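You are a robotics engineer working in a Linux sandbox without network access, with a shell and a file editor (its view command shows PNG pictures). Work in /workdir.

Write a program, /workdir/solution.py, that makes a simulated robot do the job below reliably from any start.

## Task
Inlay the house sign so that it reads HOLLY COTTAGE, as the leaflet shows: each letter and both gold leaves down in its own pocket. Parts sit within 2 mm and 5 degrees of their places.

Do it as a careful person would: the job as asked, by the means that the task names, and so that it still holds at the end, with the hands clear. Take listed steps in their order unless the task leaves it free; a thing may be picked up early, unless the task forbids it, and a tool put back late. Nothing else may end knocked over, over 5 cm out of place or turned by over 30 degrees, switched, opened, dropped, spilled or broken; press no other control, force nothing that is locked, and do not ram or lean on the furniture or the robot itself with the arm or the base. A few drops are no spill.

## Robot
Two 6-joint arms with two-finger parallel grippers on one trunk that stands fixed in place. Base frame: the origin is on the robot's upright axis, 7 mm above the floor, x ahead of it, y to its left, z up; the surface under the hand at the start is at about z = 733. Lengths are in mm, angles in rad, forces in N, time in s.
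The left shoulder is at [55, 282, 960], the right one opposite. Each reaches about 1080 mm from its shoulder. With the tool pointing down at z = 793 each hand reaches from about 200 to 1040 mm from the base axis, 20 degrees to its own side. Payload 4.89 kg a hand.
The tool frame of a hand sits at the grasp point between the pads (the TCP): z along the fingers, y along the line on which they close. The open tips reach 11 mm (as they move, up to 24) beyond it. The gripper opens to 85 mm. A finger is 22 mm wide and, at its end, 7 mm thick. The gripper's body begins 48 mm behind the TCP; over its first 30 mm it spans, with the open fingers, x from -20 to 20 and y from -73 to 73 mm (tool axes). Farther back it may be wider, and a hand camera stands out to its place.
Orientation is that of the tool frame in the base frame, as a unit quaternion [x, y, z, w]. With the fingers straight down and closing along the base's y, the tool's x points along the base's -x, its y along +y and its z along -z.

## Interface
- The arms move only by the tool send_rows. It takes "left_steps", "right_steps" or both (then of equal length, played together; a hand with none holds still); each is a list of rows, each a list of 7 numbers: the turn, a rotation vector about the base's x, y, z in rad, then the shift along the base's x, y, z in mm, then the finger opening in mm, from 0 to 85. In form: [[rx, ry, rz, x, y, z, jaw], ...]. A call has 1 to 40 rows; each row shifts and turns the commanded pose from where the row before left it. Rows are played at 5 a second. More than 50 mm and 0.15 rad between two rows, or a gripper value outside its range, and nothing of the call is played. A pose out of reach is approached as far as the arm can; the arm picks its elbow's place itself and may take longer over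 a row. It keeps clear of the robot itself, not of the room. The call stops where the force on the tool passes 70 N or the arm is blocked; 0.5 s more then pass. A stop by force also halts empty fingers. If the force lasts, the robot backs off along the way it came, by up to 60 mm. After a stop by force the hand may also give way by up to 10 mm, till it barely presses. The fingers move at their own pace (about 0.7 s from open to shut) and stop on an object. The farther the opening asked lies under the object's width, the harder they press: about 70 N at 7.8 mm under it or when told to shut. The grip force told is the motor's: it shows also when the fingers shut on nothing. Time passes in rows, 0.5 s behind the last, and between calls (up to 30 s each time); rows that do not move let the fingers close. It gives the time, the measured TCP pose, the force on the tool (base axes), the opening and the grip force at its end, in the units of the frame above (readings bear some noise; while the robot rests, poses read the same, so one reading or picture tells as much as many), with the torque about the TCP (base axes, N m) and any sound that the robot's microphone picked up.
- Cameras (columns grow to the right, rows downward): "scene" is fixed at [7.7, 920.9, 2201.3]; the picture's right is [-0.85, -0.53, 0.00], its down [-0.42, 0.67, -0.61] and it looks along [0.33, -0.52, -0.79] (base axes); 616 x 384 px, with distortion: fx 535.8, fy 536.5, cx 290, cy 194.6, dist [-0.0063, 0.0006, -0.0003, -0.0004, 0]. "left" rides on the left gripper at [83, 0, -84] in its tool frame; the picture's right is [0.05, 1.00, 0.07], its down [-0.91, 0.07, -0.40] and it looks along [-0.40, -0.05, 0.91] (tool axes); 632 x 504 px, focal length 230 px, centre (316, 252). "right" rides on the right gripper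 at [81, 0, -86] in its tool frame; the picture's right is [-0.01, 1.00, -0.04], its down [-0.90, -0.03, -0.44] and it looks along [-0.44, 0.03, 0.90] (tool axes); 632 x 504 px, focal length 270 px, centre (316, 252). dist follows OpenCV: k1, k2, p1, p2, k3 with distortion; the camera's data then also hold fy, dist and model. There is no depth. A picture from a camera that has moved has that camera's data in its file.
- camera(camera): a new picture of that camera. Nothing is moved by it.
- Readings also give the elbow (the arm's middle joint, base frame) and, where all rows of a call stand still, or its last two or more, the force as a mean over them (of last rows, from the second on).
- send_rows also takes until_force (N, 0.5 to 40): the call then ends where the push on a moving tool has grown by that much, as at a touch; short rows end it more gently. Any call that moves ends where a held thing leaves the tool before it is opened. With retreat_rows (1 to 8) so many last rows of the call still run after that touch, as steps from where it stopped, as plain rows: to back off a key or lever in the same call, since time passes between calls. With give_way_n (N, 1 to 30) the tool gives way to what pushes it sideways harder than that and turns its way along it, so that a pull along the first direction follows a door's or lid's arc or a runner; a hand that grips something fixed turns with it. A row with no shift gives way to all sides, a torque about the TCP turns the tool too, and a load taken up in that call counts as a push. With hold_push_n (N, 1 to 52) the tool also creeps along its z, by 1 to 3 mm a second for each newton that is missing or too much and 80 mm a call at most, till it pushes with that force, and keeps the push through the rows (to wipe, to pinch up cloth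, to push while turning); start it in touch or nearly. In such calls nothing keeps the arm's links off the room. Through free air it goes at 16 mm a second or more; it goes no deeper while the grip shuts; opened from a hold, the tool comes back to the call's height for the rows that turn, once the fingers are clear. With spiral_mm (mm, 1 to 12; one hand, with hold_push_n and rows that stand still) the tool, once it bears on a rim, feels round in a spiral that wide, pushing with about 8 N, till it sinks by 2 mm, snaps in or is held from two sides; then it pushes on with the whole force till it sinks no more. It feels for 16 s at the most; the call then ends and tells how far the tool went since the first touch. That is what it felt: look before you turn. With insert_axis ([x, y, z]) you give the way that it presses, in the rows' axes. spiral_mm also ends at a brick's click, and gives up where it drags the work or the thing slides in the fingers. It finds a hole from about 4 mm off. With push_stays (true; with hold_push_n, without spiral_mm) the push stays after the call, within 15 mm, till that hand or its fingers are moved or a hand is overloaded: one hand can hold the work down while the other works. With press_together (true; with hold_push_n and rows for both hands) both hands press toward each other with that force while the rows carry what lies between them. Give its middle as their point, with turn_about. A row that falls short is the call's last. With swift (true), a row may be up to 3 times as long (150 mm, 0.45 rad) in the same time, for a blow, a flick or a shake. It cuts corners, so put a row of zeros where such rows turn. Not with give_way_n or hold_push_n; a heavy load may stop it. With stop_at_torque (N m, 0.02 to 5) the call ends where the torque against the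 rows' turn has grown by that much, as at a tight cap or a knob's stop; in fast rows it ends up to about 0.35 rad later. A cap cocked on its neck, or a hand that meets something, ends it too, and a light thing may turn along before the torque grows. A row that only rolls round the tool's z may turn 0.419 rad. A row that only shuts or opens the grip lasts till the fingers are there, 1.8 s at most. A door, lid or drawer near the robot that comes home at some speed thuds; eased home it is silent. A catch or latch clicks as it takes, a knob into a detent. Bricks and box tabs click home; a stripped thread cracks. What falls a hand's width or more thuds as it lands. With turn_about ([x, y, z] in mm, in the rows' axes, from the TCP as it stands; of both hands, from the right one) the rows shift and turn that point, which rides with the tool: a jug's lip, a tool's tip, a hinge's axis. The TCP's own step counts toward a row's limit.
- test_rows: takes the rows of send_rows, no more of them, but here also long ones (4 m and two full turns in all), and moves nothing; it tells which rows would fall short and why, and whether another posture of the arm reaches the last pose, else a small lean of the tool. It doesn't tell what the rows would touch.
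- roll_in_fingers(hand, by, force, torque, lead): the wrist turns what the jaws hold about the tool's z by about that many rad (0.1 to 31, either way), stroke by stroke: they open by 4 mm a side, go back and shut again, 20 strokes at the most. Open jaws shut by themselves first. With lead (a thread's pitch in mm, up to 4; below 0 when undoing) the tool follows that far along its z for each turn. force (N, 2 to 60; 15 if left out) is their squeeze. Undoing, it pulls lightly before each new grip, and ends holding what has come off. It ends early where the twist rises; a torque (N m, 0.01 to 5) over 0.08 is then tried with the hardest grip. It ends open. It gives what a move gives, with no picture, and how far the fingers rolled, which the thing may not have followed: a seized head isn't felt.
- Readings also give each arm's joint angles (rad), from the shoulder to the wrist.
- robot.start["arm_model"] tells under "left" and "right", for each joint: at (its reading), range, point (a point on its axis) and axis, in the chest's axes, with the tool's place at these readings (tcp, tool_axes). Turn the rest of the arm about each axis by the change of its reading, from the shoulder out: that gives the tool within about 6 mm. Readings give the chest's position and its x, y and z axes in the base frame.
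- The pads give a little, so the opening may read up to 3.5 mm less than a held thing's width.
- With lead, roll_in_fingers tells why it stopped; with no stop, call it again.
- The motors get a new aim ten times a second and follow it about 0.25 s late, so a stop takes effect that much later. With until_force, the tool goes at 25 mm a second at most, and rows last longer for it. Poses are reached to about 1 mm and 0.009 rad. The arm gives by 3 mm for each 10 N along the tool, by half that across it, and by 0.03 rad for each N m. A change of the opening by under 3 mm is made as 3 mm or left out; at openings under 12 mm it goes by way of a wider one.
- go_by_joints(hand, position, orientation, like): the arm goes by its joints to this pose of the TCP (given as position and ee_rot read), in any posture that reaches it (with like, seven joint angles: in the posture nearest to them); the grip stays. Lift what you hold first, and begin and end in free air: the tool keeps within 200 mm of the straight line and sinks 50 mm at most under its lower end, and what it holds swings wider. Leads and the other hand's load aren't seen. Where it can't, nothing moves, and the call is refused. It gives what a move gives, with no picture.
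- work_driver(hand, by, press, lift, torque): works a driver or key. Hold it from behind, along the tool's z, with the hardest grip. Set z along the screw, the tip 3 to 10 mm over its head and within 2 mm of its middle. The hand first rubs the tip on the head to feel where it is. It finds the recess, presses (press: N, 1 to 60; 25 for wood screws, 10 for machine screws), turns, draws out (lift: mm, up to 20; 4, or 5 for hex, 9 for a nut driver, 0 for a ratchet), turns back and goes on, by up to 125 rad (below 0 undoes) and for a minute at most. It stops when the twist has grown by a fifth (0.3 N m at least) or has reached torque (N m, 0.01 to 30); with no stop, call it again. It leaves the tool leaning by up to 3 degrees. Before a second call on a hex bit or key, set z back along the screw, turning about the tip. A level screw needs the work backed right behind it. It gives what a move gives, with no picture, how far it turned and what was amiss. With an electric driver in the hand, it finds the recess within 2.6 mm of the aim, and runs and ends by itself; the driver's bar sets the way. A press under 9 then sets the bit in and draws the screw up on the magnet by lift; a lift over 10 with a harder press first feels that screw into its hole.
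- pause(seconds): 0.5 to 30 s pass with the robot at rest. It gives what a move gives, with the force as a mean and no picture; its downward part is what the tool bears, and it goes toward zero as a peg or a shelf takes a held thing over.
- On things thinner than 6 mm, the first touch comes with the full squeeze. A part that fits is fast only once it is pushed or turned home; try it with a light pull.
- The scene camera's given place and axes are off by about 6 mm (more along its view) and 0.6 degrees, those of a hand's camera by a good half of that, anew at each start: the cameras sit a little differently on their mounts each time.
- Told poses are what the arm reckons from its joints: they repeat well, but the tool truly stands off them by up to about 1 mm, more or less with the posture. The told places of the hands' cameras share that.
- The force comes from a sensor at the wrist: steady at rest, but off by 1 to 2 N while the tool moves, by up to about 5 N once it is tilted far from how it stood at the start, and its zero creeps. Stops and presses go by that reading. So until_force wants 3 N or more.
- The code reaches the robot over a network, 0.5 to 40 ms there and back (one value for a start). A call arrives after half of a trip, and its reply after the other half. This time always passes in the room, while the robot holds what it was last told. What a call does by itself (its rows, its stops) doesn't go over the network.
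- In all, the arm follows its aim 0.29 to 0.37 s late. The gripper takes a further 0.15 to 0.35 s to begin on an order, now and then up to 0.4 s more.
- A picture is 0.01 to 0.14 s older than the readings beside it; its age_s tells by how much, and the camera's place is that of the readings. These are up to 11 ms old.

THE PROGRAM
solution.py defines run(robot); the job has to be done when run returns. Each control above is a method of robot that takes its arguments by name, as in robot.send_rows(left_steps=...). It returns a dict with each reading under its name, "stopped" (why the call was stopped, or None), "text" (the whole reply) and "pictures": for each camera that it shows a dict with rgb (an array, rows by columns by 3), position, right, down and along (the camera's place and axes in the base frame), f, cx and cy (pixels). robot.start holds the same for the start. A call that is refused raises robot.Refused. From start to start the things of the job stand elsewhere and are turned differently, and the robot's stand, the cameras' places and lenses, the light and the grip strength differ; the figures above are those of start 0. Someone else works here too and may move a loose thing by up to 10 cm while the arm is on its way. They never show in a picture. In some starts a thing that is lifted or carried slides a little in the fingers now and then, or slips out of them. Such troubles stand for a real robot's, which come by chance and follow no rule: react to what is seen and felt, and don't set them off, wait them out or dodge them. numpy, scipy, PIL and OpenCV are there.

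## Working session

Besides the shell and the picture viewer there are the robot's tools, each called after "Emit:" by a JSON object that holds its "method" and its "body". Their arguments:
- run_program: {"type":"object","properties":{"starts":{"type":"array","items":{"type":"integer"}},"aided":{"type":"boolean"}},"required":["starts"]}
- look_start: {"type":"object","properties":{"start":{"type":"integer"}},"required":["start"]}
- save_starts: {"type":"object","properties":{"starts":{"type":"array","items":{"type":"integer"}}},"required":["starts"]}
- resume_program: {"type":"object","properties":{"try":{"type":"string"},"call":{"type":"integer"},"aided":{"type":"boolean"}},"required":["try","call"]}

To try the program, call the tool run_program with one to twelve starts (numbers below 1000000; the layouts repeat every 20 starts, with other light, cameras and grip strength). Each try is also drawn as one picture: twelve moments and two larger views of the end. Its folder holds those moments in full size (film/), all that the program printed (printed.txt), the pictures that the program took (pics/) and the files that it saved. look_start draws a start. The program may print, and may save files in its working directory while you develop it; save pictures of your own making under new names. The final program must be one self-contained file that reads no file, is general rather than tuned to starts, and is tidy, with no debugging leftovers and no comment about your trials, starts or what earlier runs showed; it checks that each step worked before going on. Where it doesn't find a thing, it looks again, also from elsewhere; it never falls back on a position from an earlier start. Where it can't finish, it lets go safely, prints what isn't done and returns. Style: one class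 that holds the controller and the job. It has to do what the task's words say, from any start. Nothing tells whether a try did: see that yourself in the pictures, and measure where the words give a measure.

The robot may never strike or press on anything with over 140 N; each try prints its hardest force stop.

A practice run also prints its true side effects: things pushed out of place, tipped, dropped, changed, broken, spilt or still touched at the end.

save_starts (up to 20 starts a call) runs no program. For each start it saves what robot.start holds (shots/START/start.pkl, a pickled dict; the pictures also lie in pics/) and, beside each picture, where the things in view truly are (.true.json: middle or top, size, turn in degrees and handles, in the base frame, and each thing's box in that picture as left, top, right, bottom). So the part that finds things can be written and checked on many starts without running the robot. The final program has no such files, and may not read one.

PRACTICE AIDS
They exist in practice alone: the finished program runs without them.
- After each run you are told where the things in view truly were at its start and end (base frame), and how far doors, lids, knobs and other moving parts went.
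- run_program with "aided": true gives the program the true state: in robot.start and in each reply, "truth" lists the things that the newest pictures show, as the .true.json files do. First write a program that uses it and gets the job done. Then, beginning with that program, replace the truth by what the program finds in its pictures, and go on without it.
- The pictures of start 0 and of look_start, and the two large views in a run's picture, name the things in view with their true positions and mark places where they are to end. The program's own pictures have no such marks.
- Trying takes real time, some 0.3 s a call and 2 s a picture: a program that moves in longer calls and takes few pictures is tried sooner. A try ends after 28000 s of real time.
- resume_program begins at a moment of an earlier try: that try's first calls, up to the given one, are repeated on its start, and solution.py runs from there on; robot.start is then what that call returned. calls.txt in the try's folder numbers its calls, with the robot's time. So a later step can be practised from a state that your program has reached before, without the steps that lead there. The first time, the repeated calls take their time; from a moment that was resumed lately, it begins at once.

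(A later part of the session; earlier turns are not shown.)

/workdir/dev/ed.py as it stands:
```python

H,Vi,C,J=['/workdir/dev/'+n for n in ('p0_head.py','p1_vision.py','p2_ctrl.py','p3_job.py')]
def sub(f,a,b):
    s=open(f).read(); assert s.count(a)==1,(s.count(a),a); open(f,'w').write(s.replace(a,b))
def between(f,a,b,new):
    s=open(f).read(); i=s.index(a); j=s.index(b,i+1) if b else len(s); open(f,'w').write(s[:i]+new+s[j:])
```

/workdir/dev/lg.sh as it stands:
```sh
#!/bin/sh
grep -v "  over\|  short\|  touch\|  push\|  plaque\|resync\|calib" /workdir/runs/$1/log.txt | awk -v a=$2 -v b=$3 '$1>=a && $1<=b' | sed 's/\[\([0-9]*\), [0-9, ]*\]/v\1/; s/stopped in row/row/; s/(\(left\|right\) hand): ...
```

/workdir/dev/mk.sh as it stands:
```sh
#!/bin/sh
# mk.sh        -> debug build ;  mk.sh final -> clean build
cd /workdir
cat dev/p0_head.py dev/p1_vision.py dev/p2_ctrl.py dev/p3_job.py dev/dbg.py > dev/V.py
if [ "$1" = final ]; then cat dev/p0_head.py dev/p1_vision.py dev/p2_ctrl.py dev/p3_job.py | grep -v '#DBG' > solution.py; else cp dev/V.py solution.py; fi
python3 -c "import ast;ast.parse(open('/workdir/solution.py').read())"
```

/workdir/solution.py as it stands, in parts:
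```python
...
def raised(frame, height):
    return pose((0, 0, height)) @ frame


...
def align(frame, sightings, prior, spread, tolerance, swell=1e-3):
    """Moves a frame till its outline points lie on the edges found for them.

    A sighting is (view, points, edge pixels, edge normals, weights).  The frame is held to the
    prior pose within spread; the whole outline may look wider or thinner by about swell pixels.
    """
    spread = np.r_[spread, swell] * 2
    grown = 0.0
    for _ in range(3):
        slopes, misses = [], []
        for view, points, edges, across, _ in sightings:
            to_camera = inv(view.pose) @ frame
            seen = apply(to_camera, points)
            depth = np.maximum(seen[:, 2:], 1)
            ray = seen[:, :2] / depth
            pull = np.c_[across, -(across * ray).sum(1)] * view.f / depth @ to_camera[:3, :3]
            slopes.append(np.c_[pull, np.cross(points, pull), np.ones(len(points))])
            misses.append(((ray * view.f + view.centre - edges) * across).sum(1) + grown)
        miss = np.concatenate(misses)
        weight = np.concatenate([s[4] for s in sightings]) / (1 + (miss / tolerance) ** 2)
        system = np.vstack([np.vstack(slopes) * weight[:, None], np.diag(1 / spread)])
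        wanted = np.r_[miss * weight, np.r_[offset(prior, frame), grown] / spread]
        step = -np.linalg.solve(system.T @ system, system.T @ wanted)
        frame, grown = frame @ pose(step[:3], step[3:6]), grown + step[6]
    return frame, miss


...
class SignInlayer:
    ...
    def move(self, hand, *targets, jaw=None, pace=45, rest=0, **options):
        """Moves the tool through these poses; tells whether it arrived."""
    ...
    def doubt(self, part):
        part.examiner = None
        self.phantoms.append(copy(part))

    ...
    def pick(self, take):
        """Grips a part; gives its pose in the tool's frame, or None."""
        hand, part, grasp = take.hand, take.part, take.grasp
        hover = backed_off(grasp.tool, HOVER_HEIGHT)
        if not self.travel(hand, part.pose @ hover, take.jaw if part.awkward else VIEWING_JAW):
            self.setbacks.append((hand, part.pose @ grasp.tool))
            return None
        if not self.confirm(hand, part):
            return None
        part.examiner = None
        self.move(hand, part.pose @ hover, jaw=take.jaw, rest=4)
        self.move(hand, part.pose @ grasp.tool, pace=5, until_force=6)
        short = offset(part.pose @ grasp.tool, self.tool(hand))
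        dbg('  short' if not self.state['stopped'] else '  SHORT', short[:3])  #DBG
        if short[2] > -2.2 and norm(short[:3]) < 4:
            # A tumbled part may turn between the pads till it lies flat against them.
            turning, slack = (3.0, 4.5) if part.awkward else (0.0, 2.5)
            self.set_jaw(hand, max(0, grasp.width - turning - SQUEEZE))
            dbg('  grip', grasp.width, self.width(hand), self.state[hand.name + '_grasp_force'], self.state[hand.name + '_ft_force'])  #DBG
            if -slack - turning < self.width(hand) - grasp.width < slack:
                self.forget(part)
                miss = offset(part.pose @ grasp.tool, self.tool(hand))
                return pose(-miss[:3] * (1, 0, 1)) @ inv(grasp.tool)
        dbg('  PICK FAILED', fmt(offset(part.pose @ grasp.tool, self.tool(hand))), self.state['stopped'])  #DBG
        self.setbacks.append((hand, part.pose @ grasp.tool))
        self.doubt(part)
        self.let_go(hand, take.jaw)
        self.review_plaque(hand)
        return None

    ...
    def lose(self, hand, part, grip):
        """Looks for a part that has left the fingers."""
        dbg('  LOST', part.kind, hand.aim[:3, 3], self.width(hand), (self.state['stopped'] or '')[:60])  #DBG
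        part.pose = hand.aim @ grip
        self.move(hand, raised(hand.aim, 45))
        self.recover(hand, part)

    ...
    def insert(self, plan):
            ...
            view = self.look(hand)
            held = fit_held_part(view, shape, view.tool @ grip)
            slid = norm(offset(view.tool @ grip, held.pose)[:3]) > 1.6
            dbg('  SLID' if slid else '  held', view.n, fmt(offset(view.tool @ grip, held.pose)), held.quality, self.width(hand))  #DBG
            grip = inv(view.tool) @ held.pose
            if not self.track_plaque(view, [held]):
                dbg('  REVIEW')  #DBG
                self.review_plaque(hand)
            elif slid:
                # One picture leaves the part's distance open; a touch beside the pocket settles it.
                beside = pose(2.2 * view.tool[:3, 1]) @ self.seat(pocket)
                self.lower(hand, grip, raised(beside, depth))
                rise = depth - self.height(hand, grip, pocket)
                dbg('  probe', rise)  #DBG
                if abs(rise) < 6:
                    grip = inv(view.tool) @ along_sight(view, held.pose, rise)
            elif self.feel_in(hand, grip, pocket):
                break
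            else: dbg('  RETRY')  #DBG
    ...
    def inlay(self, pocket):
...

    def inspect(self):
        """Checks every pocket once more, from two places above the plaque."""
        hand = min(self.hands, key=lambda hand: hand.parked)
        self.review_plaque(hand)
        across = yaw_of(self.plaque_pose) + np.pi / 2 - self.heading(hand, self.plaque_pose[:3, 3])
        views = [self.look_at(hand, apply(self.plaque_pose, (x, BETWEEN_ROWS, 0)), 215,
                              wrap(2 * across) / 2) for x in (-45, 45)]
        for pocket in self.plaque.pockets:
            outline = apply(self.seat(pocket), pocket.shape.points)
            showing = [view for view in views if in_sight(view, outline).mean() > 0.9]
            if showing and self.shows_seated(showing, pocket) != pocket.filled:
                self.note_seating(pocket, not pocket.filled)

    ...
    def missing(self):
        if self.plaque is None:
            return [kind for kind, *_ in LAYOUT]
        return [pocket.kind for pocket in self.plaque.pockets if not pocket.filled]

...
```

Emit:
{"method": "run_program", "body": {"starts": [4300,4321,4384,4405,4447,4468]}}

```text
start 4300: the program ran to its end; ended at 571 s after 349 calls; force stops 0; side effects: none; picture: runs/024_start4300/film.png
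truly, at the start (base frame, mm): house sign plaque middle [702.0, -16.0, 745.0], turned -179.0 degrees; letter h inlay middle [793.0, -253.0, 747.0], turned -170.0 degrees; letter o inlay middle [620.0, -231.0, 753.0], turned -72.0 degrees; letter l inlay middle [814.0, 330.0, 747.0], turned -12.0 degrees; letter l inlay middle [717.0, -350.0, 747.0], turned -118.0 degrees; letter y inlay middle [777.0, 278.0, 747.0], turned -26.0 degrees; letter c inlay middle [842.0, 214.0, 747.0], turned 18.0 degrees; letter o inlay middle [645.0, 200.0, 741.0], turned -89.0 degrees; letter t inlay middle [648.0, 396.0, 741.0], turned -127.0 degrees; letter t inlay middle [489.0, -264.0, 741.0], turned -47.0 degrees; letter a inlay middle [785.0, 215.0, 747.0], turned -34.0 degrees; letter g inlay middle [561.0, -178.0, 741.0], turned 59.0 degrees; letter e inlay middle [717.0, -297.0, 747.0], turned 72.0 degrees; holly leaf inlay middle [873.0, 321.0, 747.0], turned -138.0 degrees; holly leaf inlay middle [817.0, -328.0, 747.0], turned 48.0 degrees; second letter board middle [722.0, -323.0, 739.0], turned -89.0 degrees
truly, at the end (base frame, mm): house sign plaque middle [703.0, -16.0, 745.0], turned -179.0 degrees; letter h inlay middle [783.0, -45.0, 760.0], turned -180.0 degrees; letter o inlay middle [740.0, -44.0, 760.0], turned 1.0 degrees; letter l inlay middle [662.0, -46.0, 760.0], turned -179.0 degrees; letter l inlay middle [699.0, -45.0, 760.0], turned -180.0 degrees; letter y inlay middle [626.0, -45.0, 760.0], turned -180.0 degrees; letter c inlay middle [828.0, 31.0, 760.0], turned -179.0 degrees; letter o inlay middle [784.0, 31.0, 760.0], turned 0.0 degrees; letter t inlay middle [741.0, 30.0, 760.0], turned -179.0 degrees; letter t inlay middle [700.0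, 30.0, 760.0], turned -179.0 degrees; letter a inlay middle [661.0, 30.0, 760.0], turned -180.0 degrees; letter g inlay middle [615.0, 29.0, 760.0], turned 180.0 degrees; letter e inlay middle [574.0, 29.0, 760.0], turned -179.0 degrees; holly leaf inlay middle [571.0, -47.0, 760.0], turned -140.0 degrees; holly leaf inlay middle [836.0, -45.0, 760.0], turned -39.0 degrees; blue t-shirt middle [458.0, -734.0, 774.0], its own corners (two of the hem, then the upper outer ends) [[490.0, -620.0, 735.0], [475.0, -748.0, 735.0], [374.0, -616.0, 736.0], [541.0, -675.0, 734.0]], the middle of its top edge [410.0, -861.0, 739.0], 13% lying open
All parts are in their pockets.

sim 571.0 real 499 cpu 31 pics 73

start 4321: the program ran to its end; ended at 774 s after 522 calls; force stops 0; side effects: none; picture: runs/024_start4321/film.png
truly, at the start (base frame, mm): house sign plaque middle [701.0, -45.0, 743.0], turned -1.0 degrees; letter h inlay middle [737.0, 300.0, 745.0], turned -59.0 degrees; letter o inlay middle [831.0, 172.0, 745.0], turned 88.0 degrees; letter l inlay middle [761.0, 260.0, 745.0], turned 77.0 degrees; letter l inlay middle [731.0, -317.0, 745.0], turned -103.0 degrees; letter y inlay middle [470.0, -327.0, 739.0], turned -177.0 degrees; letter c inlay middle [594.0, -303.0, 745.0], turned -55.0 degrees; letter o inlay middle [579.0, 166.0, 739.0], turned 108.0 degrees; letter t inlay middle [751.0, -279.0, 745.0], turned -82.0 degrees; letter t inlay middle [649.0, -377.0, 745.0], turned -11.0 degrees; letter a inlay middle [684.0, 262.0, 745.0], turned -51.0 degrees; letter g inlay middle [766.0, 191.0, 745.0], turned -169.0 degrees; letter e inlay middle [701.0, -270.0, 748.0], turned 1.0 degrees; holly leaf inlay middle [831.0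, 279.0, 745.0], turned -179.0 degrees; holly leaf inlay middle [782.0, -336.0, 745.0], turned 124.0 degrees; second letter board middle [695.0, -355.0, 738.0], turned -81.0 degrees
truly, at the end (base frame, mm): house sign plaque middle [700.0, -44.0, 743.0], turned -1.0 degrees; letter h inlay middle [630.0, -17.0, 755.0], turned -1.0 degrees; letter o inlay middle [669.0, -17.0, 755.0], turned -1.0 degrees; letter l inlay middle [706.0, -18.0, 755.0], turned -1.0 degrees; letter l inlay middle [738.0, -19.0, 755.0], turned -1.0 degrees; letter y inlay middle [770.0, -20.0, 755.0], turned -1.0 degrees; letter c inlay middle [588.0, -82.0, 755.0], turned -1.0 degrees; letter o inlay middle [627.0, -83.0, 755.0], turned 0.0 degrees; letter t inlay middle [702.0, -85.0, 755.0], turned -1.0 degrees; letter t inlay middle [666.0, -84.0, 755.0], turned -1.0 degrees; letter a inlay middle [736.0, -86.0, 755.0], turned -2.0 degrees; letter g inlay middle [777.0, -87.0, 755.0], turned -1.0 degrees; letter e inlay middle [813.0, -87.0, 755.0], turned -1.0 degrees; holly leaf inlay middle [819.0, -20.0, 755.0], turned 39.0 degrees; holly leaf inlay middle [583.0, -15.0, 755.0], turned 139.0 degrees; blue t-shirt middle [472.0, -799.0, 773.0], its own corners (two of the hem, then the upper outer ends) [[495.0, -683.0, 734.0], [489.0, -812.0, 734.0], [380.0, -687.0, 734.0], [550.0, -734.0, 733.0]], the middle of its top edge [433.0, -929.0, 738.0], 13% lying open
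All parts are in their pockets.
574:SPIRAL
sim 773.8 real 761 cpu 28 pics 73

start 4384: the program ran to its end; ended at 730 s after 429 calls; force stops 0; side effects: none; picture: runs/024_start4384/film.png
truly, at the start (base frame, mm): house sign plaque middle [693.0, 13.0, 741.0], turned -103.0 degrees; letter h inlay middle [518.0, 296.0, 737.0], turned 140.0 degrees; letter o inlay middle [789.0, 257.0, 744.0], turned 134.0 degrees; letter l inlay middle [715.0, 364.0, 744.0], turned -12.0 degrees; letter l inlay middle [646.0, -258.0, 744.0], turned 70.0 degrees; letter y inlay middle [555.0, -138.0, 737.0], turned 173.0 degrees; letter c inlay middle [664.0, 269.0, 744.0], turned 149.0 degrees; letter o inlay middle [543.0, 420.0, 737.0], turned -9.0 degrees; letter t inlay middle [490.0, 204.0, 737.0], turned -59.0 degrees; letter t inlay middle [563.0, -363.0, 744.0], turned 97.0 degrees; letter a inlay middle [704.0, -286.0, 744.0], turned -34.0 degrees; letter g inlay middle [421.0, -290.0, 737.0], turned -118.0 degrees; letter e inlay middle [673.0, -360.0, 744.0], turned 82.0 degrees; holly leaf inlay middle [788.0, 397.0, 744.0], turned 138.0 degrees; holly leaf inlay middle [735.0, -376.0, 744.0], turned 13.0 degrees; first letter board middle [708.0, 344.0, 737.0], turned -100.0 degrees
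truly, at the end (base frame, mm): house sign plaque middle [695.0, 14.0, 741.0], turned -103.0 degrees; letter h inlay middle [735.0, 76.0, 753.0], turned -102.0 degrees; letter o inlay middle [672.0, 92.0, 753.0], turned -104.0 degrees; letter l inlay middle [719.0, 4.0, 753.0], turned -103.0 degrees; letter l inlay middle [712.0, -27.0, 753.0], turned -103.0 degrees; letter y inlay middle [705.0, -57.0, 753.0], turned -103.0 degrees; letter c inlay middle [681.0, 129.0, 753.0], turned -103.0 degrees; letter o inlay middle [727.0, 38.0, 753.0], turned 77.0 degrees; letter t inlay middle [664.0, 55.0, 753.0], turned -102.0 degrees; letter t inlay middle [656.0, 20.0, 753.0], turned -103.0 degrees; letter a inlay middle [648.0, -13.0, 753.0], turned -103.0 degrees; letter g inlay middle [639.0, -51.0, 753.0], turned -103.0 degrees; letter e inlay middle [631.0, -86.0, 753.0], turned -103.0 degrees; holly leaf inlay middle [695.0, -105.0, 753.0], turned -64.0 degrees; holly leaf inlay middle [746.0, 121.0, 753.0], turned 36.0 degrees; blue t-shirt middle [434.0, -739.0, 771.0], its own corners (two of the hem, then the upper outer ends) [[454.0, -622.0, 732.0], [452.0, -751.0, 732.0], [339.0, -630.0, 733.0], [510.0, -671.0, 731.0]], the middle of its top edge [400.0, -870.0, 736.0], 13% lying open
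All parts are in their pockets.
124:SLID 229:SLID
sim 730.5 real 666 cpu 48 pics 84

start 4405: the program ran to its end; ended at 612 s after 374 calls; force stops 0; side effects: none; picture: runs/024_start4405/film.png
truly, at the start (base frame, mm): house sign plaque middle [727.0, 235.0, 760.0], turned -74.0 degrees; letter h inlay middle [456.0, 585.0, 757.0], turned -103.0 degrees; letter o inlay middle [728.0, -41.0, 763.0], turned 14.0 degrees; letter l inlay middle [607.0, 447.0, 763.0], turned 94.0 degrees; letter l inlay middle [719.0, -134.0, 763.0], turned 152.0 degrees; letter y inlay middle [656.0, -57.0, 763.0], turned -125.0 degrees; letter c inlay middle [670.0, 471.0, 763.0], turned 145.0 degrees; letter o inlay middle [792.0, 1.0, 763.0], turned 141.0 degrees; letter t inlay middle [453.0, 423.0, 757.0], turned -155.0 degrees; letter t inlay middle [569.0, -187.0, 757.0], turned 34.0 degrees; letter a inlay middle [523.0, 543.0, 763.0], turned -162.0 degrees; letter g inlay middle [580.0, -100.0, 757.0], turned -158.0 degrees; letter e inlay middle [586.0, 484.0, 763.0], turned 67.0 degrees; holly leaf inlay middle [660.0, 577.0, 763.0], turned 52.0 degrees; holly leaf inlay middle [803.0, -65.0, 763.0], turned 113.0 degrees; first letter board middle [616.0, 529.0, 755.0], turned -84.0 degrees
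truly, at the end (base frame, mm): house sign plaque middle [727.0, 234.0, 760.0], turned -74.0 degrees; letter h inlay middle [732.0, 311.0, 773.0], turned -73.0 degrees; letter o inlay middle [743.0, 273.0, 773.0], turned -74.0 degrees; letter l inlay middle [764.0, 206.0, 773.0], turned -74.0 degrees; letter l inlay middle [754.0, 237.0, 773.0], turned -74.0 degrees; letter y inlay middle [773.0, 175.0, 773.0], turned -74.0 degrees; letter c inlay middle [655.0, 331.0, 773.0], turned -74.0 degrees; letter o inlay middle [667.0, 293.0, 773.0], turned -73.0 degrees; letter t inlay middle [689.0, 220.0, 773.0], turned -74.0 degrees; letter t inlay middle [678.0, 256.0, 773.0], turned -73.0 degrees; letter a inlay middle [699.0, 187.0, 773.0], turned -74.0 degrees; letter g inlay middle [710.0, 147.0, 773.0], turned -74.0 degrees; letter e inlay middle [721.0, 112.0, 773.0], turned -74.0 degrees; holly leaf inlay middle [719.0, 356.0, 773.0], turned 67.0 degrees; holly leaf inlay middle [787.0, 128.0, 773.0], turned -34.0 degrees; first letter board middle [616.0, 529.0, 755.0], turned -84.0 degrees
All parts are in their pockets.

sim 612.0 real 554 cpu 51 pics 82

start 4447: the program ran to its end; ended at 589 s after 348 calls; force stops 0; side effects: none; picture: runs/024_start4447/film.png
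truly, at the start (base frame, mm): house sign plaque middle [711.0, -19.0, 759.0], turned -98.0 degrees; letter h inlay middle [754.0, -275.0, 761.0], turned 177.0 degrees; letter o inlay middle [703.0, -244.0, 761.0], turned 110.0 degrees; letter l inlay middle [756.0, 339.0, 761.0], turned -126.0 degrees; letter l inlay middle [682.0, -406.0, 761.0], turned 54.0 degrees; letter y inlay middle [484.0, -340.0, 755.0], turned 167.0 degrees; letter c inlay middle [582.0, -340.0, 761.0], turned 4.0 degrees; letter o inlay middle [570.0, 324.0, 755.0], turned -177.0 degrees; letter t inlay middle [559.0, 223.0, 755.0], turned 34.0 degrees; letter t inlay middle [518.0, -218.0, 755.0], turned 12.0 degrees; letter a inlay middle [848.0, 176.0, 761.0], turned -84.0 degrees; letter g inlay middle [681.0, 345.0, 761.0], turned -77.0 degrees; letter e inlay middle [733.0, 184.0, 761.0], turned 81.0 degrees; holly leaf inlay middle [855.0, 306.0, 761.0], turned -102.0 degrees; holly leaf inlay middle [714.0, -329.0, 761.0], turned -169.0 degrees; first letter board middle [763.0, 267.0, 754.0], turned -96.0 degrees
truly, at the end (base frame, mm): house sign plaque middle [714.0, -19.0, 759.0], turned -98.0 degrees; letter h inlay middle [748.0, 45.0, 771.0], turned -97.0 degrees; letter o inlay middle [743.0, 8.0, 771.0], turned -95.0 degrees; letter l inlay middle [735.0, -58.0, 771.0], turned -98.0 degrees; letter l inlay middle [739.0, -27.0, 771.0], turned -97.0 degrees; letter y inlay middle [730.0, -89.0, 771.0], turned -98.0 degrees; letter c inlay middle [689.0, 94.0, 771.0], turned -97.0 degrees; letter o inlay middle [684.0, 56.0, 771.0], turned 83.0 degrees; letter t inlay middle [680.0, 19.0, 771.0], turned -97.0 degrees; letter t inlay middle [675.0, -16.0, 771.0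], turned -97.0 degrees; letter a inlay middle [670.0, -50.0, 771.0], turned -98.0 degrees; letter g inlay middle [665.0, -88.0, 771.0], turned -98.0 degrees; letter e inlay middle [660.0, -124.0, 771.0], turned -97.0 degrees; holly leaf inlay middle [755.0, 91.0, 771.0], turned 42.0 degrees; holly leaf inlay middle [725.0, -136.0, 771.0], turned -58.0 degrees; blue t-shirt middle [435.0, -767.0, 789.0], its own corners (two of the hem, then the upper outer ends) [[460.0, -651.0, 750.0], [452.0, -780.0, 750.0], [345.0, -653.0, 751.0], [514.0, -704.0, 749.0]], the middle of its top edge [393.0, -896.0, 754.0], 13% lying open
All parts are in their pockets.

sim 589.0 real 500 cpu 34 pics 73

start 4468: the program ran to its end; ended at 680 s after 394 calls; force stops 0; side effects: none; picture: runs/024_start4468/film.png
truly, at the start (base frame, mm): house sign plaque middle [752.0, -107.0, 752.0], turned -177.0 degrees; letter h inlay middle [578.0, 216.0, 748.0], turned 142.0 degrees; letter o inlay middle [904.0, -260.0, 754.0], turned -29.0 degrees; letter l inlay middle [718.0, 378.0, 754.0], turned 63.0 degrees; letter l inlay middle [816.0, -435.0, 754.0], turned -100.0 degrees; letter y inlay middle [676.0, -391.0, 748.0], turned 116.0 degrees; letter c inlay middle [673.0, 287.0, 754.0], turned -142.0 degrees; letter o inlay middle [517.0, 323.0, 748.0], turned 127.0 degrees; letter t inlay middle [817.0, 304.0, 754.0], turned 74.0 degrees; letter t inlay middle [730.0, 237.0, 754.0], turned 111.0 degrees; letter a inlay middle [786.0, -368.0, 754.0], turned -75.0 degrees; letter g inlay middle [691.0, -299.0, 748.0], turned 111.0 degrees; letter e inlay middle [826.0, -293.0, 754.0], turned 102.0 degrees; holly leaf inlay middle [785.0, 408.0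, 754.0], turned 168.0 degrees; holly leaf inlay middle [984.0, -376.0, 748.0], turned 107.0 degrees; first letter board middle [741.0, 303.0, 747.0], turned -73.0 degrees
truly, at the end (base frame, mm): house sign plaque middle [752.0, -10.0, 752.0], turned -176.0 degrees; letter h inlay middle [827.0, -31.0, 765.0], turned -177.0 degrees; letter o inlay middle [787.0, -34.0, 765.0], turned 4.0 degrees; letter l inlay middle [716.0, -39.0, 765.0], turned -176.0 degrees; letter l inlay middle [749.0, -36.0, 765.0], turned -176.0 degrees; letter y inlay middle [682.0, -41.0, 765.0], turned -176.0 degrees; letter c inlay middle [864.0, 40.0, 765.0], turned -177.0 degrees; letter o inlay middle [824.0, 37.0, 765.0], turned -176.0 degrees; letter t inlay middle [747.0, 32.0, 765.0], turned -176.0 degrees; letter t inlay middle [784.0, 34.0, 765.0], turned -176.0 degrees; letter a inlay middle [711.0, 30.0, 765.0], turned -176.0 degrees; letter g inlay middle [670.0, 27.0, 765.0], turned -176.0 degrees; letter e inlay middle [632.0, 25.0, 765.0], turned -176.0 degrees; holly leaf inlay middle [875.0, -29.0, 765.0], turned -37.0 degrees; holly leaf inlay middle [632.0, -45.0, 765.0], turned -136.0 degrees; yellow cloth middle [452.0, 605.0, 761.0], its own corners [[538.0, 671.0, 742.0], [444.0, 618.0, 742.0], [343.0, 513.0, 742.0], [447.0, 704.0, 742.0]], 28% lying open
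Not inlaid: O
625:UNSEATED 625:UNSEATED 649:UNSEATED 675:UNSEATED
sim 680.4 real 569 cpu 39 pics 90
```

```bash
cd /workdir && grep -n "calib " runs/024_start4468/log.txt runs/024_start4321/log.txt | sed 's/  */ /g' | cut -c1-170; grep -B1 -A0 "UNSEATED" runs/024_start4468/log.txt | sed 's/  */ /g'; sh dev/lg.sh 024_start4468 626 645; sh dev/lg.sh 024_start4468 650 670; echo; grep "==\|held\|touch\|SPIRAL\| plan\|measure\|seat.* 1$" runs/024_start4321/log.txt | sed 's/  */ /g' | awk '/plan/{p=$0;next} /measure/{print p} {print}' | cut -c1-95
```

```text
runs/024_start4468/log.txt:3: 34 calib left [10.57 -0.15 68.98 0.01 -0.1 0.24] [751.28 -98.41 762.22] 0.6638 56.36
runs/024_start4468/log.txt:5: 64 calib left [ 1.65 2.39 3.07 0. -0. -0. ] [752.22 -10.04 762.12] 0.9164 0.46
runs/024_start4468/log.txt:7: 109 calib right [-4.08 -2.61 -3.96 -0. 0. 0.01] [752.36 -9.92 762.32] 0.9156 0.70
runs/024_start4321/log.txt:3: 34 calib left [-1.78 4.49 4.08 0. -0. -0. ] [701.53 -44.76 752.72] 0.8915 1.20
runs/024_start4321/log.txt:5: 70 calib right [ 0.04 0.58 -0.04 0. 0.01 0. ] [700.74 -44.87 752.32] 0.8902 1.00
 625 seat [-0.2 -0.26 -0.69 -5.39 0.3 2.02] 0.65 0.65 2
 625 UNSEATED O
--
 625 seat [ 0.43 -0.81 -0.18 -0.29 4.3 0.22] 0.81 0.81 2
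 625 UNSEATED Y
--
 649 seat [-0.13 0.16 0.07 -4.24 -0.56 0.15] 0.77 0.77 2
 649 UNSEATED O
--
 675 seat [-0.02 -0.13 0.56 -4.09 -0.43 1.93] 0.73 0.73 2
 675 UNSEATED O
 629 scan 78 O(787,-34,32|0.98,0.94)
 629 plan right O [787. -34.] insert -0.45 tilt 1 rest 0 room 8 g 0.00
 634 seat [-0.1 -0.32 -0.55 -1.08 0.44 1.14] 0.87 0.87 2
 634 == Y
 634 plan right Y [683. -41.] insert 0.03 tilt 0 rest 0 room 8 g 0.00
 636 scan 80 Y(682,-41,31|0.99,0.78)
 636 plan right Y [682. -41.] insert -0.97 tilt 2 rest 0 room 8 g 0.00
 641 seat [ 0.46 -0.41 -0.03 -0.57 1.59 0.53] 0.91 0.91 2
 654 scan 85 O(787,-34,32|0.98,0.94)
 654 plan right O [787. -34.] insert -0.45 tilt 0 rest 0 room 8 g 0.00
 663 seat [ 0.05 -0.05 0.36 -0.08 -0.08 -0.06] 0.97 0.97 2

 92 == H
 97 plan left H [737. 300.] insert -0.93 tilt 0 rest 0 room 8 g 0.00
 100 measure 15 [-0. 0.01 0.07 0.32 0.04 0.01] tilt 0.24 h 6.16 0.97 [0.97 0.88]
 109 held 16 [-0.2 -0.39 -0. 0. 0. 0.05] 0.75 38.00
 117 touch [-0.66 0.01 0.47] 0 0 0
 121 seat [-0.22 0.04 0. -0. -0. 0.12] 0.96 0.96 1
 121 == O
 126 plan left O [831. 172.] insert -0.89 tilt 1 rest 0 room 8 g 0.00
 129 measure 19 [ 0.01 -0.09 -0.29 0.48 -0.36 -0.01] tilt 0.18 h 6.12 0.97 [0.97]
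 138 held 20 [ 0.17 -0.31 -0. 0. 0.02 0.03] 0.82 39.20
 147 touch [-0.34 0.35 0.61] 0 0 0
 150 seat [-0.15 0.33 0. -0. -0. 0.28] 0.97 0.97 1
 150 == L
 154 plan left L [761. 260.] insert -0.91 tilt 1 rest 0 room 8 g 0.00
 158 measure 23 [-0.01 0. -0.1 0.89 -1.01 0.2 ] tilt 0.86 h 6.28 0.98 [0.98]
 166 held 24 [-0.16 0.41 -0. 0. -0.01 0.24] 0.81 38.00
 175 touch [-0.07 0.3 0.76] 0 0 0
 178 seat [ 0.45 -0.25 0. -0. -0. -0.07] 0.98 0.98 1
 178 == L
 188 plan right L [ 731. -317.] insert -0.89 tilt 1 rest 0 room 8 g 0.00
 192 measure 27 [-0.1 -0.2 0.25 1.37 -1.78 0.2 ] tilt 0.76 h 6.56 0.97 [0.97]
 201 held 28 [-1.38 0.48 -0. 0. -0. -0.02] 0.75 38.00
 209 touch [0.84 0.36 5.65] 0 0 0
 217 touch [ 0.15 -0.29 5.75] 0.70 0 0
 225 touch [-1.43 -1.02 5.55] -0.70 0 0
 233 touch [0.29 1.04 5.64] 0 0.60 0
 241 touch [-0.04 -1. 5.55] 0 -0.60 0
 249 touch [-0.67 0.06 5.65] 0 0 0.02
 257 touch [ 0.62 -0.05 5.54] 0 0 -0.02
 265 touch [-0.1 0.73 5.24] 0.70 0.60 0
 274 touch [-0.4 0.73 0.74] -0.70 0.60 0
 278 seat [ 0.51 -0.37 0. -0. -0. 0.12] 0.97 0.97 1
 278 == Y
 282 plan right Y [ 470. -327.] insert -0.58 tilt 1 rest 0 room 8 g 0.00
 285 measure 31 [ 0.09 -0.01 0.5 -0.39 0.33 0.09] tilt 0.36 h 0.05 0.84 [0.85]
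 296 held 32 [ 0.46 0.34 -0. -0. -0. -0.18] 0.79 38.00
 304 touch [ 0.01 -0.56 4.36] 0 0 0
 310 seat [-0.24 0.21 -0. -0. 0. -0.17] 0.97 0.97 1
 310 == C
 318 plan right C [ 594. -303.] insert -0.93 tilt 1 rest 0 room 8 g 0.00
 322 measure 35 [ 0. -0.25 -0.09 0.14 0.21 0.03] tilt 0.43 h 6.08 0.96 [0.96]
 330 held 36 [-1.05 -0.38 -0. 0. 0.01 0.07] 0.80 39.20
 338 touch [-0.01 0.07 4.91] 0 0 0
 346 touch [1.12 0.3 5.21] 0.70 0 0
 355 touch [-1.08 0.02 0.41] -0.70 0 0
 359 seat [-0.54 -0.24 0. -0. -0. -0.02] 0.95 0.96 1
 359 == O
 364 plan right O [579. 166.] insert -0.92 tilt 0 rest 0 room 8 g 0.00
 367 measure 39 [-0.06 -0.41 0.58 -0.14 0.57 -0.02] tilt 1.05 h -0.08 0.90 [0.92]
 376 held 40 [ 0.54 -0.34 0. 0. 0. -0.21] 0.77 39.20
 385 touch [-0.45 -0.16 -0.85] 0 0 0
 389 seat [-0.4 -0.2 0. -0. -0.01 0.36] 0.96 0.97 1
 389 == T
 392 plan right T [ 648. -378.] insert -0.98 tilt 0 rest 0 room 8 g 0.00
 396 measure 43 [ 0.02 0.01 -0.71 -0.08 -0.64 0.01] tilt 0.21 h 6.21 0.97 [0.97]
 404 held 44 [-0.73 0.45 0. -0. 0. -0.2 ] 0.74 38.00
 408 touch [0.02 0.07 5.43] 0 0 0
 416 touch [0.51 0.18 5.23] 0.70 0 0
 421 touch [-0.98 0.05 5.03] -0.70 0 0
 430 touch [-0.31 1.26 0.43] 0 0.60 0
 434 seat [ 0.27 0.08 0. -0. -0. 0.42] 0.97 0.97 1
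 434 == T
 438 plan right T [ 751. -279.] insert -0.91 tilt 0 rest 0 room 8 g 0.00
 441 measure 47 [ 0.03 -0.36 -0.84 -0.1 0.24 -0.13] tilt 0.15 h 6.27 0.97 [0.97]
 450 held 48 [-1.09 0.5 0. -0. 0. -0.31] 0.81 38.00
 455 touch [-0.04 0.1 5.38] 0 0 0
 463 touch [0.31 0.48 5.29] 0.70 0 0
 469 touch [-1.07 0.04 5.39] -0.70 0 0
 477 touch [0.52 0.38 5.49] 0 0.60 0
 485 touch [ 0.43 -0.12 5.39] 0 -0.60 0
 493 touch [ 0.43 -0.51 5.19] 0 0 0.02
 500 touch [ 0.2 -0.01 5.09] 0 0 -0.02
 508 touch [0.66 1.29 5.29] 0.70 0.60 0
 516 touch [-0.32 0.26 5.28] -0.70 0.60 0
 524 touch [-0.89 -0.75 5.18] -0.70 -0.60 0
 532 touch [1.13 0.04 5.19] 0.70 -0.60 0
 540 touch [1.73 0.02 5.19] 1.40 0 0
 548 touch [-1.08 0.25 5.29] -1.40 0 0
 574 SPIRAL [-1.08 1.67 0.49] None
 578 seat [-0.42 -0.32 0. -0. -0. -0.05] 0.97 0.97 1
 578 == A
 588 plan left A [684. 262.] insert -0.93 tilt 2 rest 0 room 8 g 0.00
 591 measure 51 [ 0.03 -0.01 -0.81 0.24 -1.43 0.09] tilt 0.18 h 6.07 0.98 [0.98]
 600 held 52 [-0.27 -0.28 -0. 0. -0. 0.15] 0.89 38.00
 607 touch [-0.23 0.52 5.17] 0 0 0
 614 seat [ 0.06 0.08 0. -0. -0.01 -0.24] 0.98 0.98 1
 614 == G
 617 plan left G [767. 191.] insert -0.31 tilt 1 rest 0 room 8 g 0.00
 620 measure 55 [-0.02 -0.18 -0.28 1.01 -0.15 0.06] tilt 0.27 h 5.78 0.96 [0.97]
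 632 held 56 [-0. 0.45 -0. 0. -0.02 -0.53] 0.83 39.20
 640 touch [-0.63 -0.36 0.07] 0 0 0
 644 seat [-0.19 -0.37 0. -0.01 0.01 0.36] 0.95 0.96 1
 644 == E
 656 plan right E [ 702. -271.] insert -0.98 tilt 8 rest 0 room 8 g 0.00
 659 measure 59 [-0.24 -0.1 1.74 2.42 -0.47 0.33] tilt 10.41 h 8.68 0.97 [0.96]
 666 held 60 [-0.02 -0.39 -0. 0. -0. -0.21] 0.60 38.00
 675 touch [-0.08 -0.15 -0.41] 0 0 0
 679 seat [ 0.07 -0.16 0. 0. -0.01 0.64] 0.98 0.99 1
 679 == leaf
 682 plan right leaf [ 782. -337.] insert -0.91 tilt 1 rest 0 room 8 g 0.00
 685 measure 63 [-0.17 -0.12 -1.19 0.89 -1.07 -0.06] tilt 0.14 h 5.99 0.96 [0.97 0.83]
 694 held 64 [ 1.06 0.52 -0. 0. -0. -0.56] 0.82 24.00
 701 touch [0.44 0.66 4.97] 0 0 0
 710 touch [0.47 0.21 5.07] 0.70 0 0
 718 touch [-0.97 0.3 0.47] -0.70 0 0
 722 seat [ 0.05 -0.15 0. -0. 0. 0.18] 0.96 0.97 1
 722 == leaf
 732 plan left leaf [832. 279.] insert -0.56 tilt 1 rest 0 room 8 g 0.00
 735 measure 67 [-0.12 -0.17 -1.1 0.62 -1.02 -0.04] tilt 0.20 h 5.80 0.98 [0.98 0.82]
 746 held 68 [-0.23 0.28 -0. -0. -0. -0.55] 0.85 24.00
 754 touch [ 0.17 -0.84 0.15] 0 0 0
 758 seat [-0.15 0.17 0. -0. 0. 0.1 ] 0.98 0.99 1
```

```bash
cd /workdir && for r in 024_start4384 024_start4405; do grep "PARTS" runs/$r/log.txt; grep "scan\|==" runs/$r/log.txt | sed 's/  */ /g' | awk '/==/{k=$0;n=0;next}{n++; b[n]=$0; if(n==4){print k; for(i=1;i<4;i++)print b[i]} if(n>=4)print}' | cut -c1-210; done
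```

```text
   92 PARTS ACEHLLLOOTTYll

 73 scan 10 L(645,-259,22|0.98,0.83) T(564,-364,19|0.95,0.89) Y(555,-139,15|0.96,0.83) E(676,-362,17|0.97,0.82) A(703,-287,22|0.94,0.76) leaf(733,-376,22|0.93,0.72)
 78 scan 11 leaf(734,-375,22|0.97,0.79) A(704,-286,21|0.96,0.81) E(673,-360,19|0.94,0.71) L(647,-148,17|0.94,0.30)
 88 scan 12 C(664,268,20|0.99,0.90) T(490,205,15|0.99,0.87) O(544,420,14|0.98,0.85) L(717,364,19|0.99,0.83) H(518,296,14|0.99,0.75)
 92 scan 13 C(663,269,20|0.97,0.92) O(788,256,20|0.96,0.90) L(715,365,18|0.98,0.85) leaf(789,397,20|0.98,0.74)
 478 == G
 487 scan 57 leaf(790,397,18|0.95,0.36)
 498 scan 58 E(674,-360,20|0.97,0.84) leaf(734,-376,22|0.97,0.76)
 507 scan 59 
 519 scan 60 E(673,-360,20|0.95,0.83) leaf(733,-375,22|0.95,0.74)
 531 scan 61 leaf(789,398,21|0.99,0.81)
 542 scan 62 
 551 scan 63 
 559 scan 64 G(421,-289,13|0.94,0.79)
 564 scan 65 G(421,-290,14|0.95,0.84)
   91 PARTS ACEGHLLOOTYll

 71 scan 10 O(728,-41,20|0.98,0.92) G(581,-100,14|0.98,0.89) Y(657,-57,20|0.98,0.81) leaf(804,-65,21|0.98,0.82) T(569,-187,16|0.99,0.74) L(722,-133,18|0.96,0.80) O(793,1,20|0.96,0.53)
 75 scan 11 O(793,1,20|0.98,0.94) O(728,-41,19|0.97,0.93) leaf(804,-65,21|0.99,0.89) L(719,-134,19|0.96,0.90) Y(657,-57,21|0.99,0.68)
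 86 scan 12 E(587,484,17|0.99,0.90) C(670,471,19|0.98,0.90) leaf(660,577,19|0.99,0.83) L(608,448,18|0.97,0.85) A(523,542,19|0.98,0.78) H(456,584,13|0.99,0.65)
 91 scan 13 
 333 == T
 337 scan 46 leaf(660,577,19|0.99,0.87)
 347 scan 47 G(580,-100,14|0.97,0.84)
 358 scan 48 leaf(659,577,19|0.98,0.85) E(586,484,20|0.99,0.57)
 370 scan 49 leaf(803,-65,22|0.91,0.72)
 382 scan 50 
 393 scan 51 leaf(804,-66,21|0.99,0.87)
 403 scan 52 E(587,485,19|0.99,0.91) leaf(660,577,19|0.99,0.88) A(523,543,20|0.98,0.83)
 413 scan 53 G(581,-100,13|0.97,0.78)
 421 scan 54 E(585,485,19|0.99,0.81) T(453,422,14|0.99,0.77) A(522,543,19|0.88,0.57)
 426 scan 55 T(453,423,14|0.98,0.77)
```

```bash
cd /workdir/dev && python3 - <<'EOF'
from ed import *
sub(J, """            for _ in range(3):
                for pocket in self.plaque.pockets:
                    self.inlay(pocket)
                self.inspect()
                if not self.missing():
                    break
""", """            self.inlay_all()
            for _ in range(3):
                self.inspect()
                if not self.missing():
                    break
                self.inlay_all()
""")
sub(J, """    def inspect(self):
""", """    def inlay_all(self):
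        for pocket in self.plaque.pockets:
            self.inlay(pocket)

    def inspect(self):
""")
sub(J, """        part.pose = hand.aim @ grip
        self.move(hand, raised(hand.aim, 45))
""", """        print(f"The {part.kind} has slipped out of the fingers.")
        part.pose = hand.aim @ grip
        self.move(hand, raised(hand.aim, 45))
""")
sub(J, """            elif slid:
""", """            elif slid:
                print(f"The {pocket.kind} has shifted in the fingers.")
""")
sub(J, """        self.setbacks.append((hand, part.pose @ grasp.tool))
        self.doubt(part)
""", """        print(f"A grip on the {part.kind} has failed.")
        self.setbacks.append((hand, part.pose @ grasp.tool))
        self.doubt(part)
""")
EOF
cp p?_*.py bak/; cd .. && sh dev/mk.sh final && python3 dev/lint.py; md5sum solution.py; diff dev/bak/final_023.py solution.py
```

```text
unused method __init__
1889 lines
3f24362c5d9f5fff6fe456f4fd5123ed  solution.py
1658a1659
>         print(f"A grip on the {part.kind} has failed.")
1675a1677
>         print(f"The {part.kind} has slipped out of the fingers.")
1766a1769
>                 print(f"The {pocket.kind} has shifted in the fingers.")
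1835a1839,1842
>     def inlay_all(self):
>         for pocket in self.plaque.pockets:
>             self.inlay(pocket)
> 
1866a1874
>             self.inlay_all()
1868,1869d1875
<                 for pocket in self.plaque.pockets:
<                     self.inlay(pocket)
1872a1879
>                 self.inlay_all()
```

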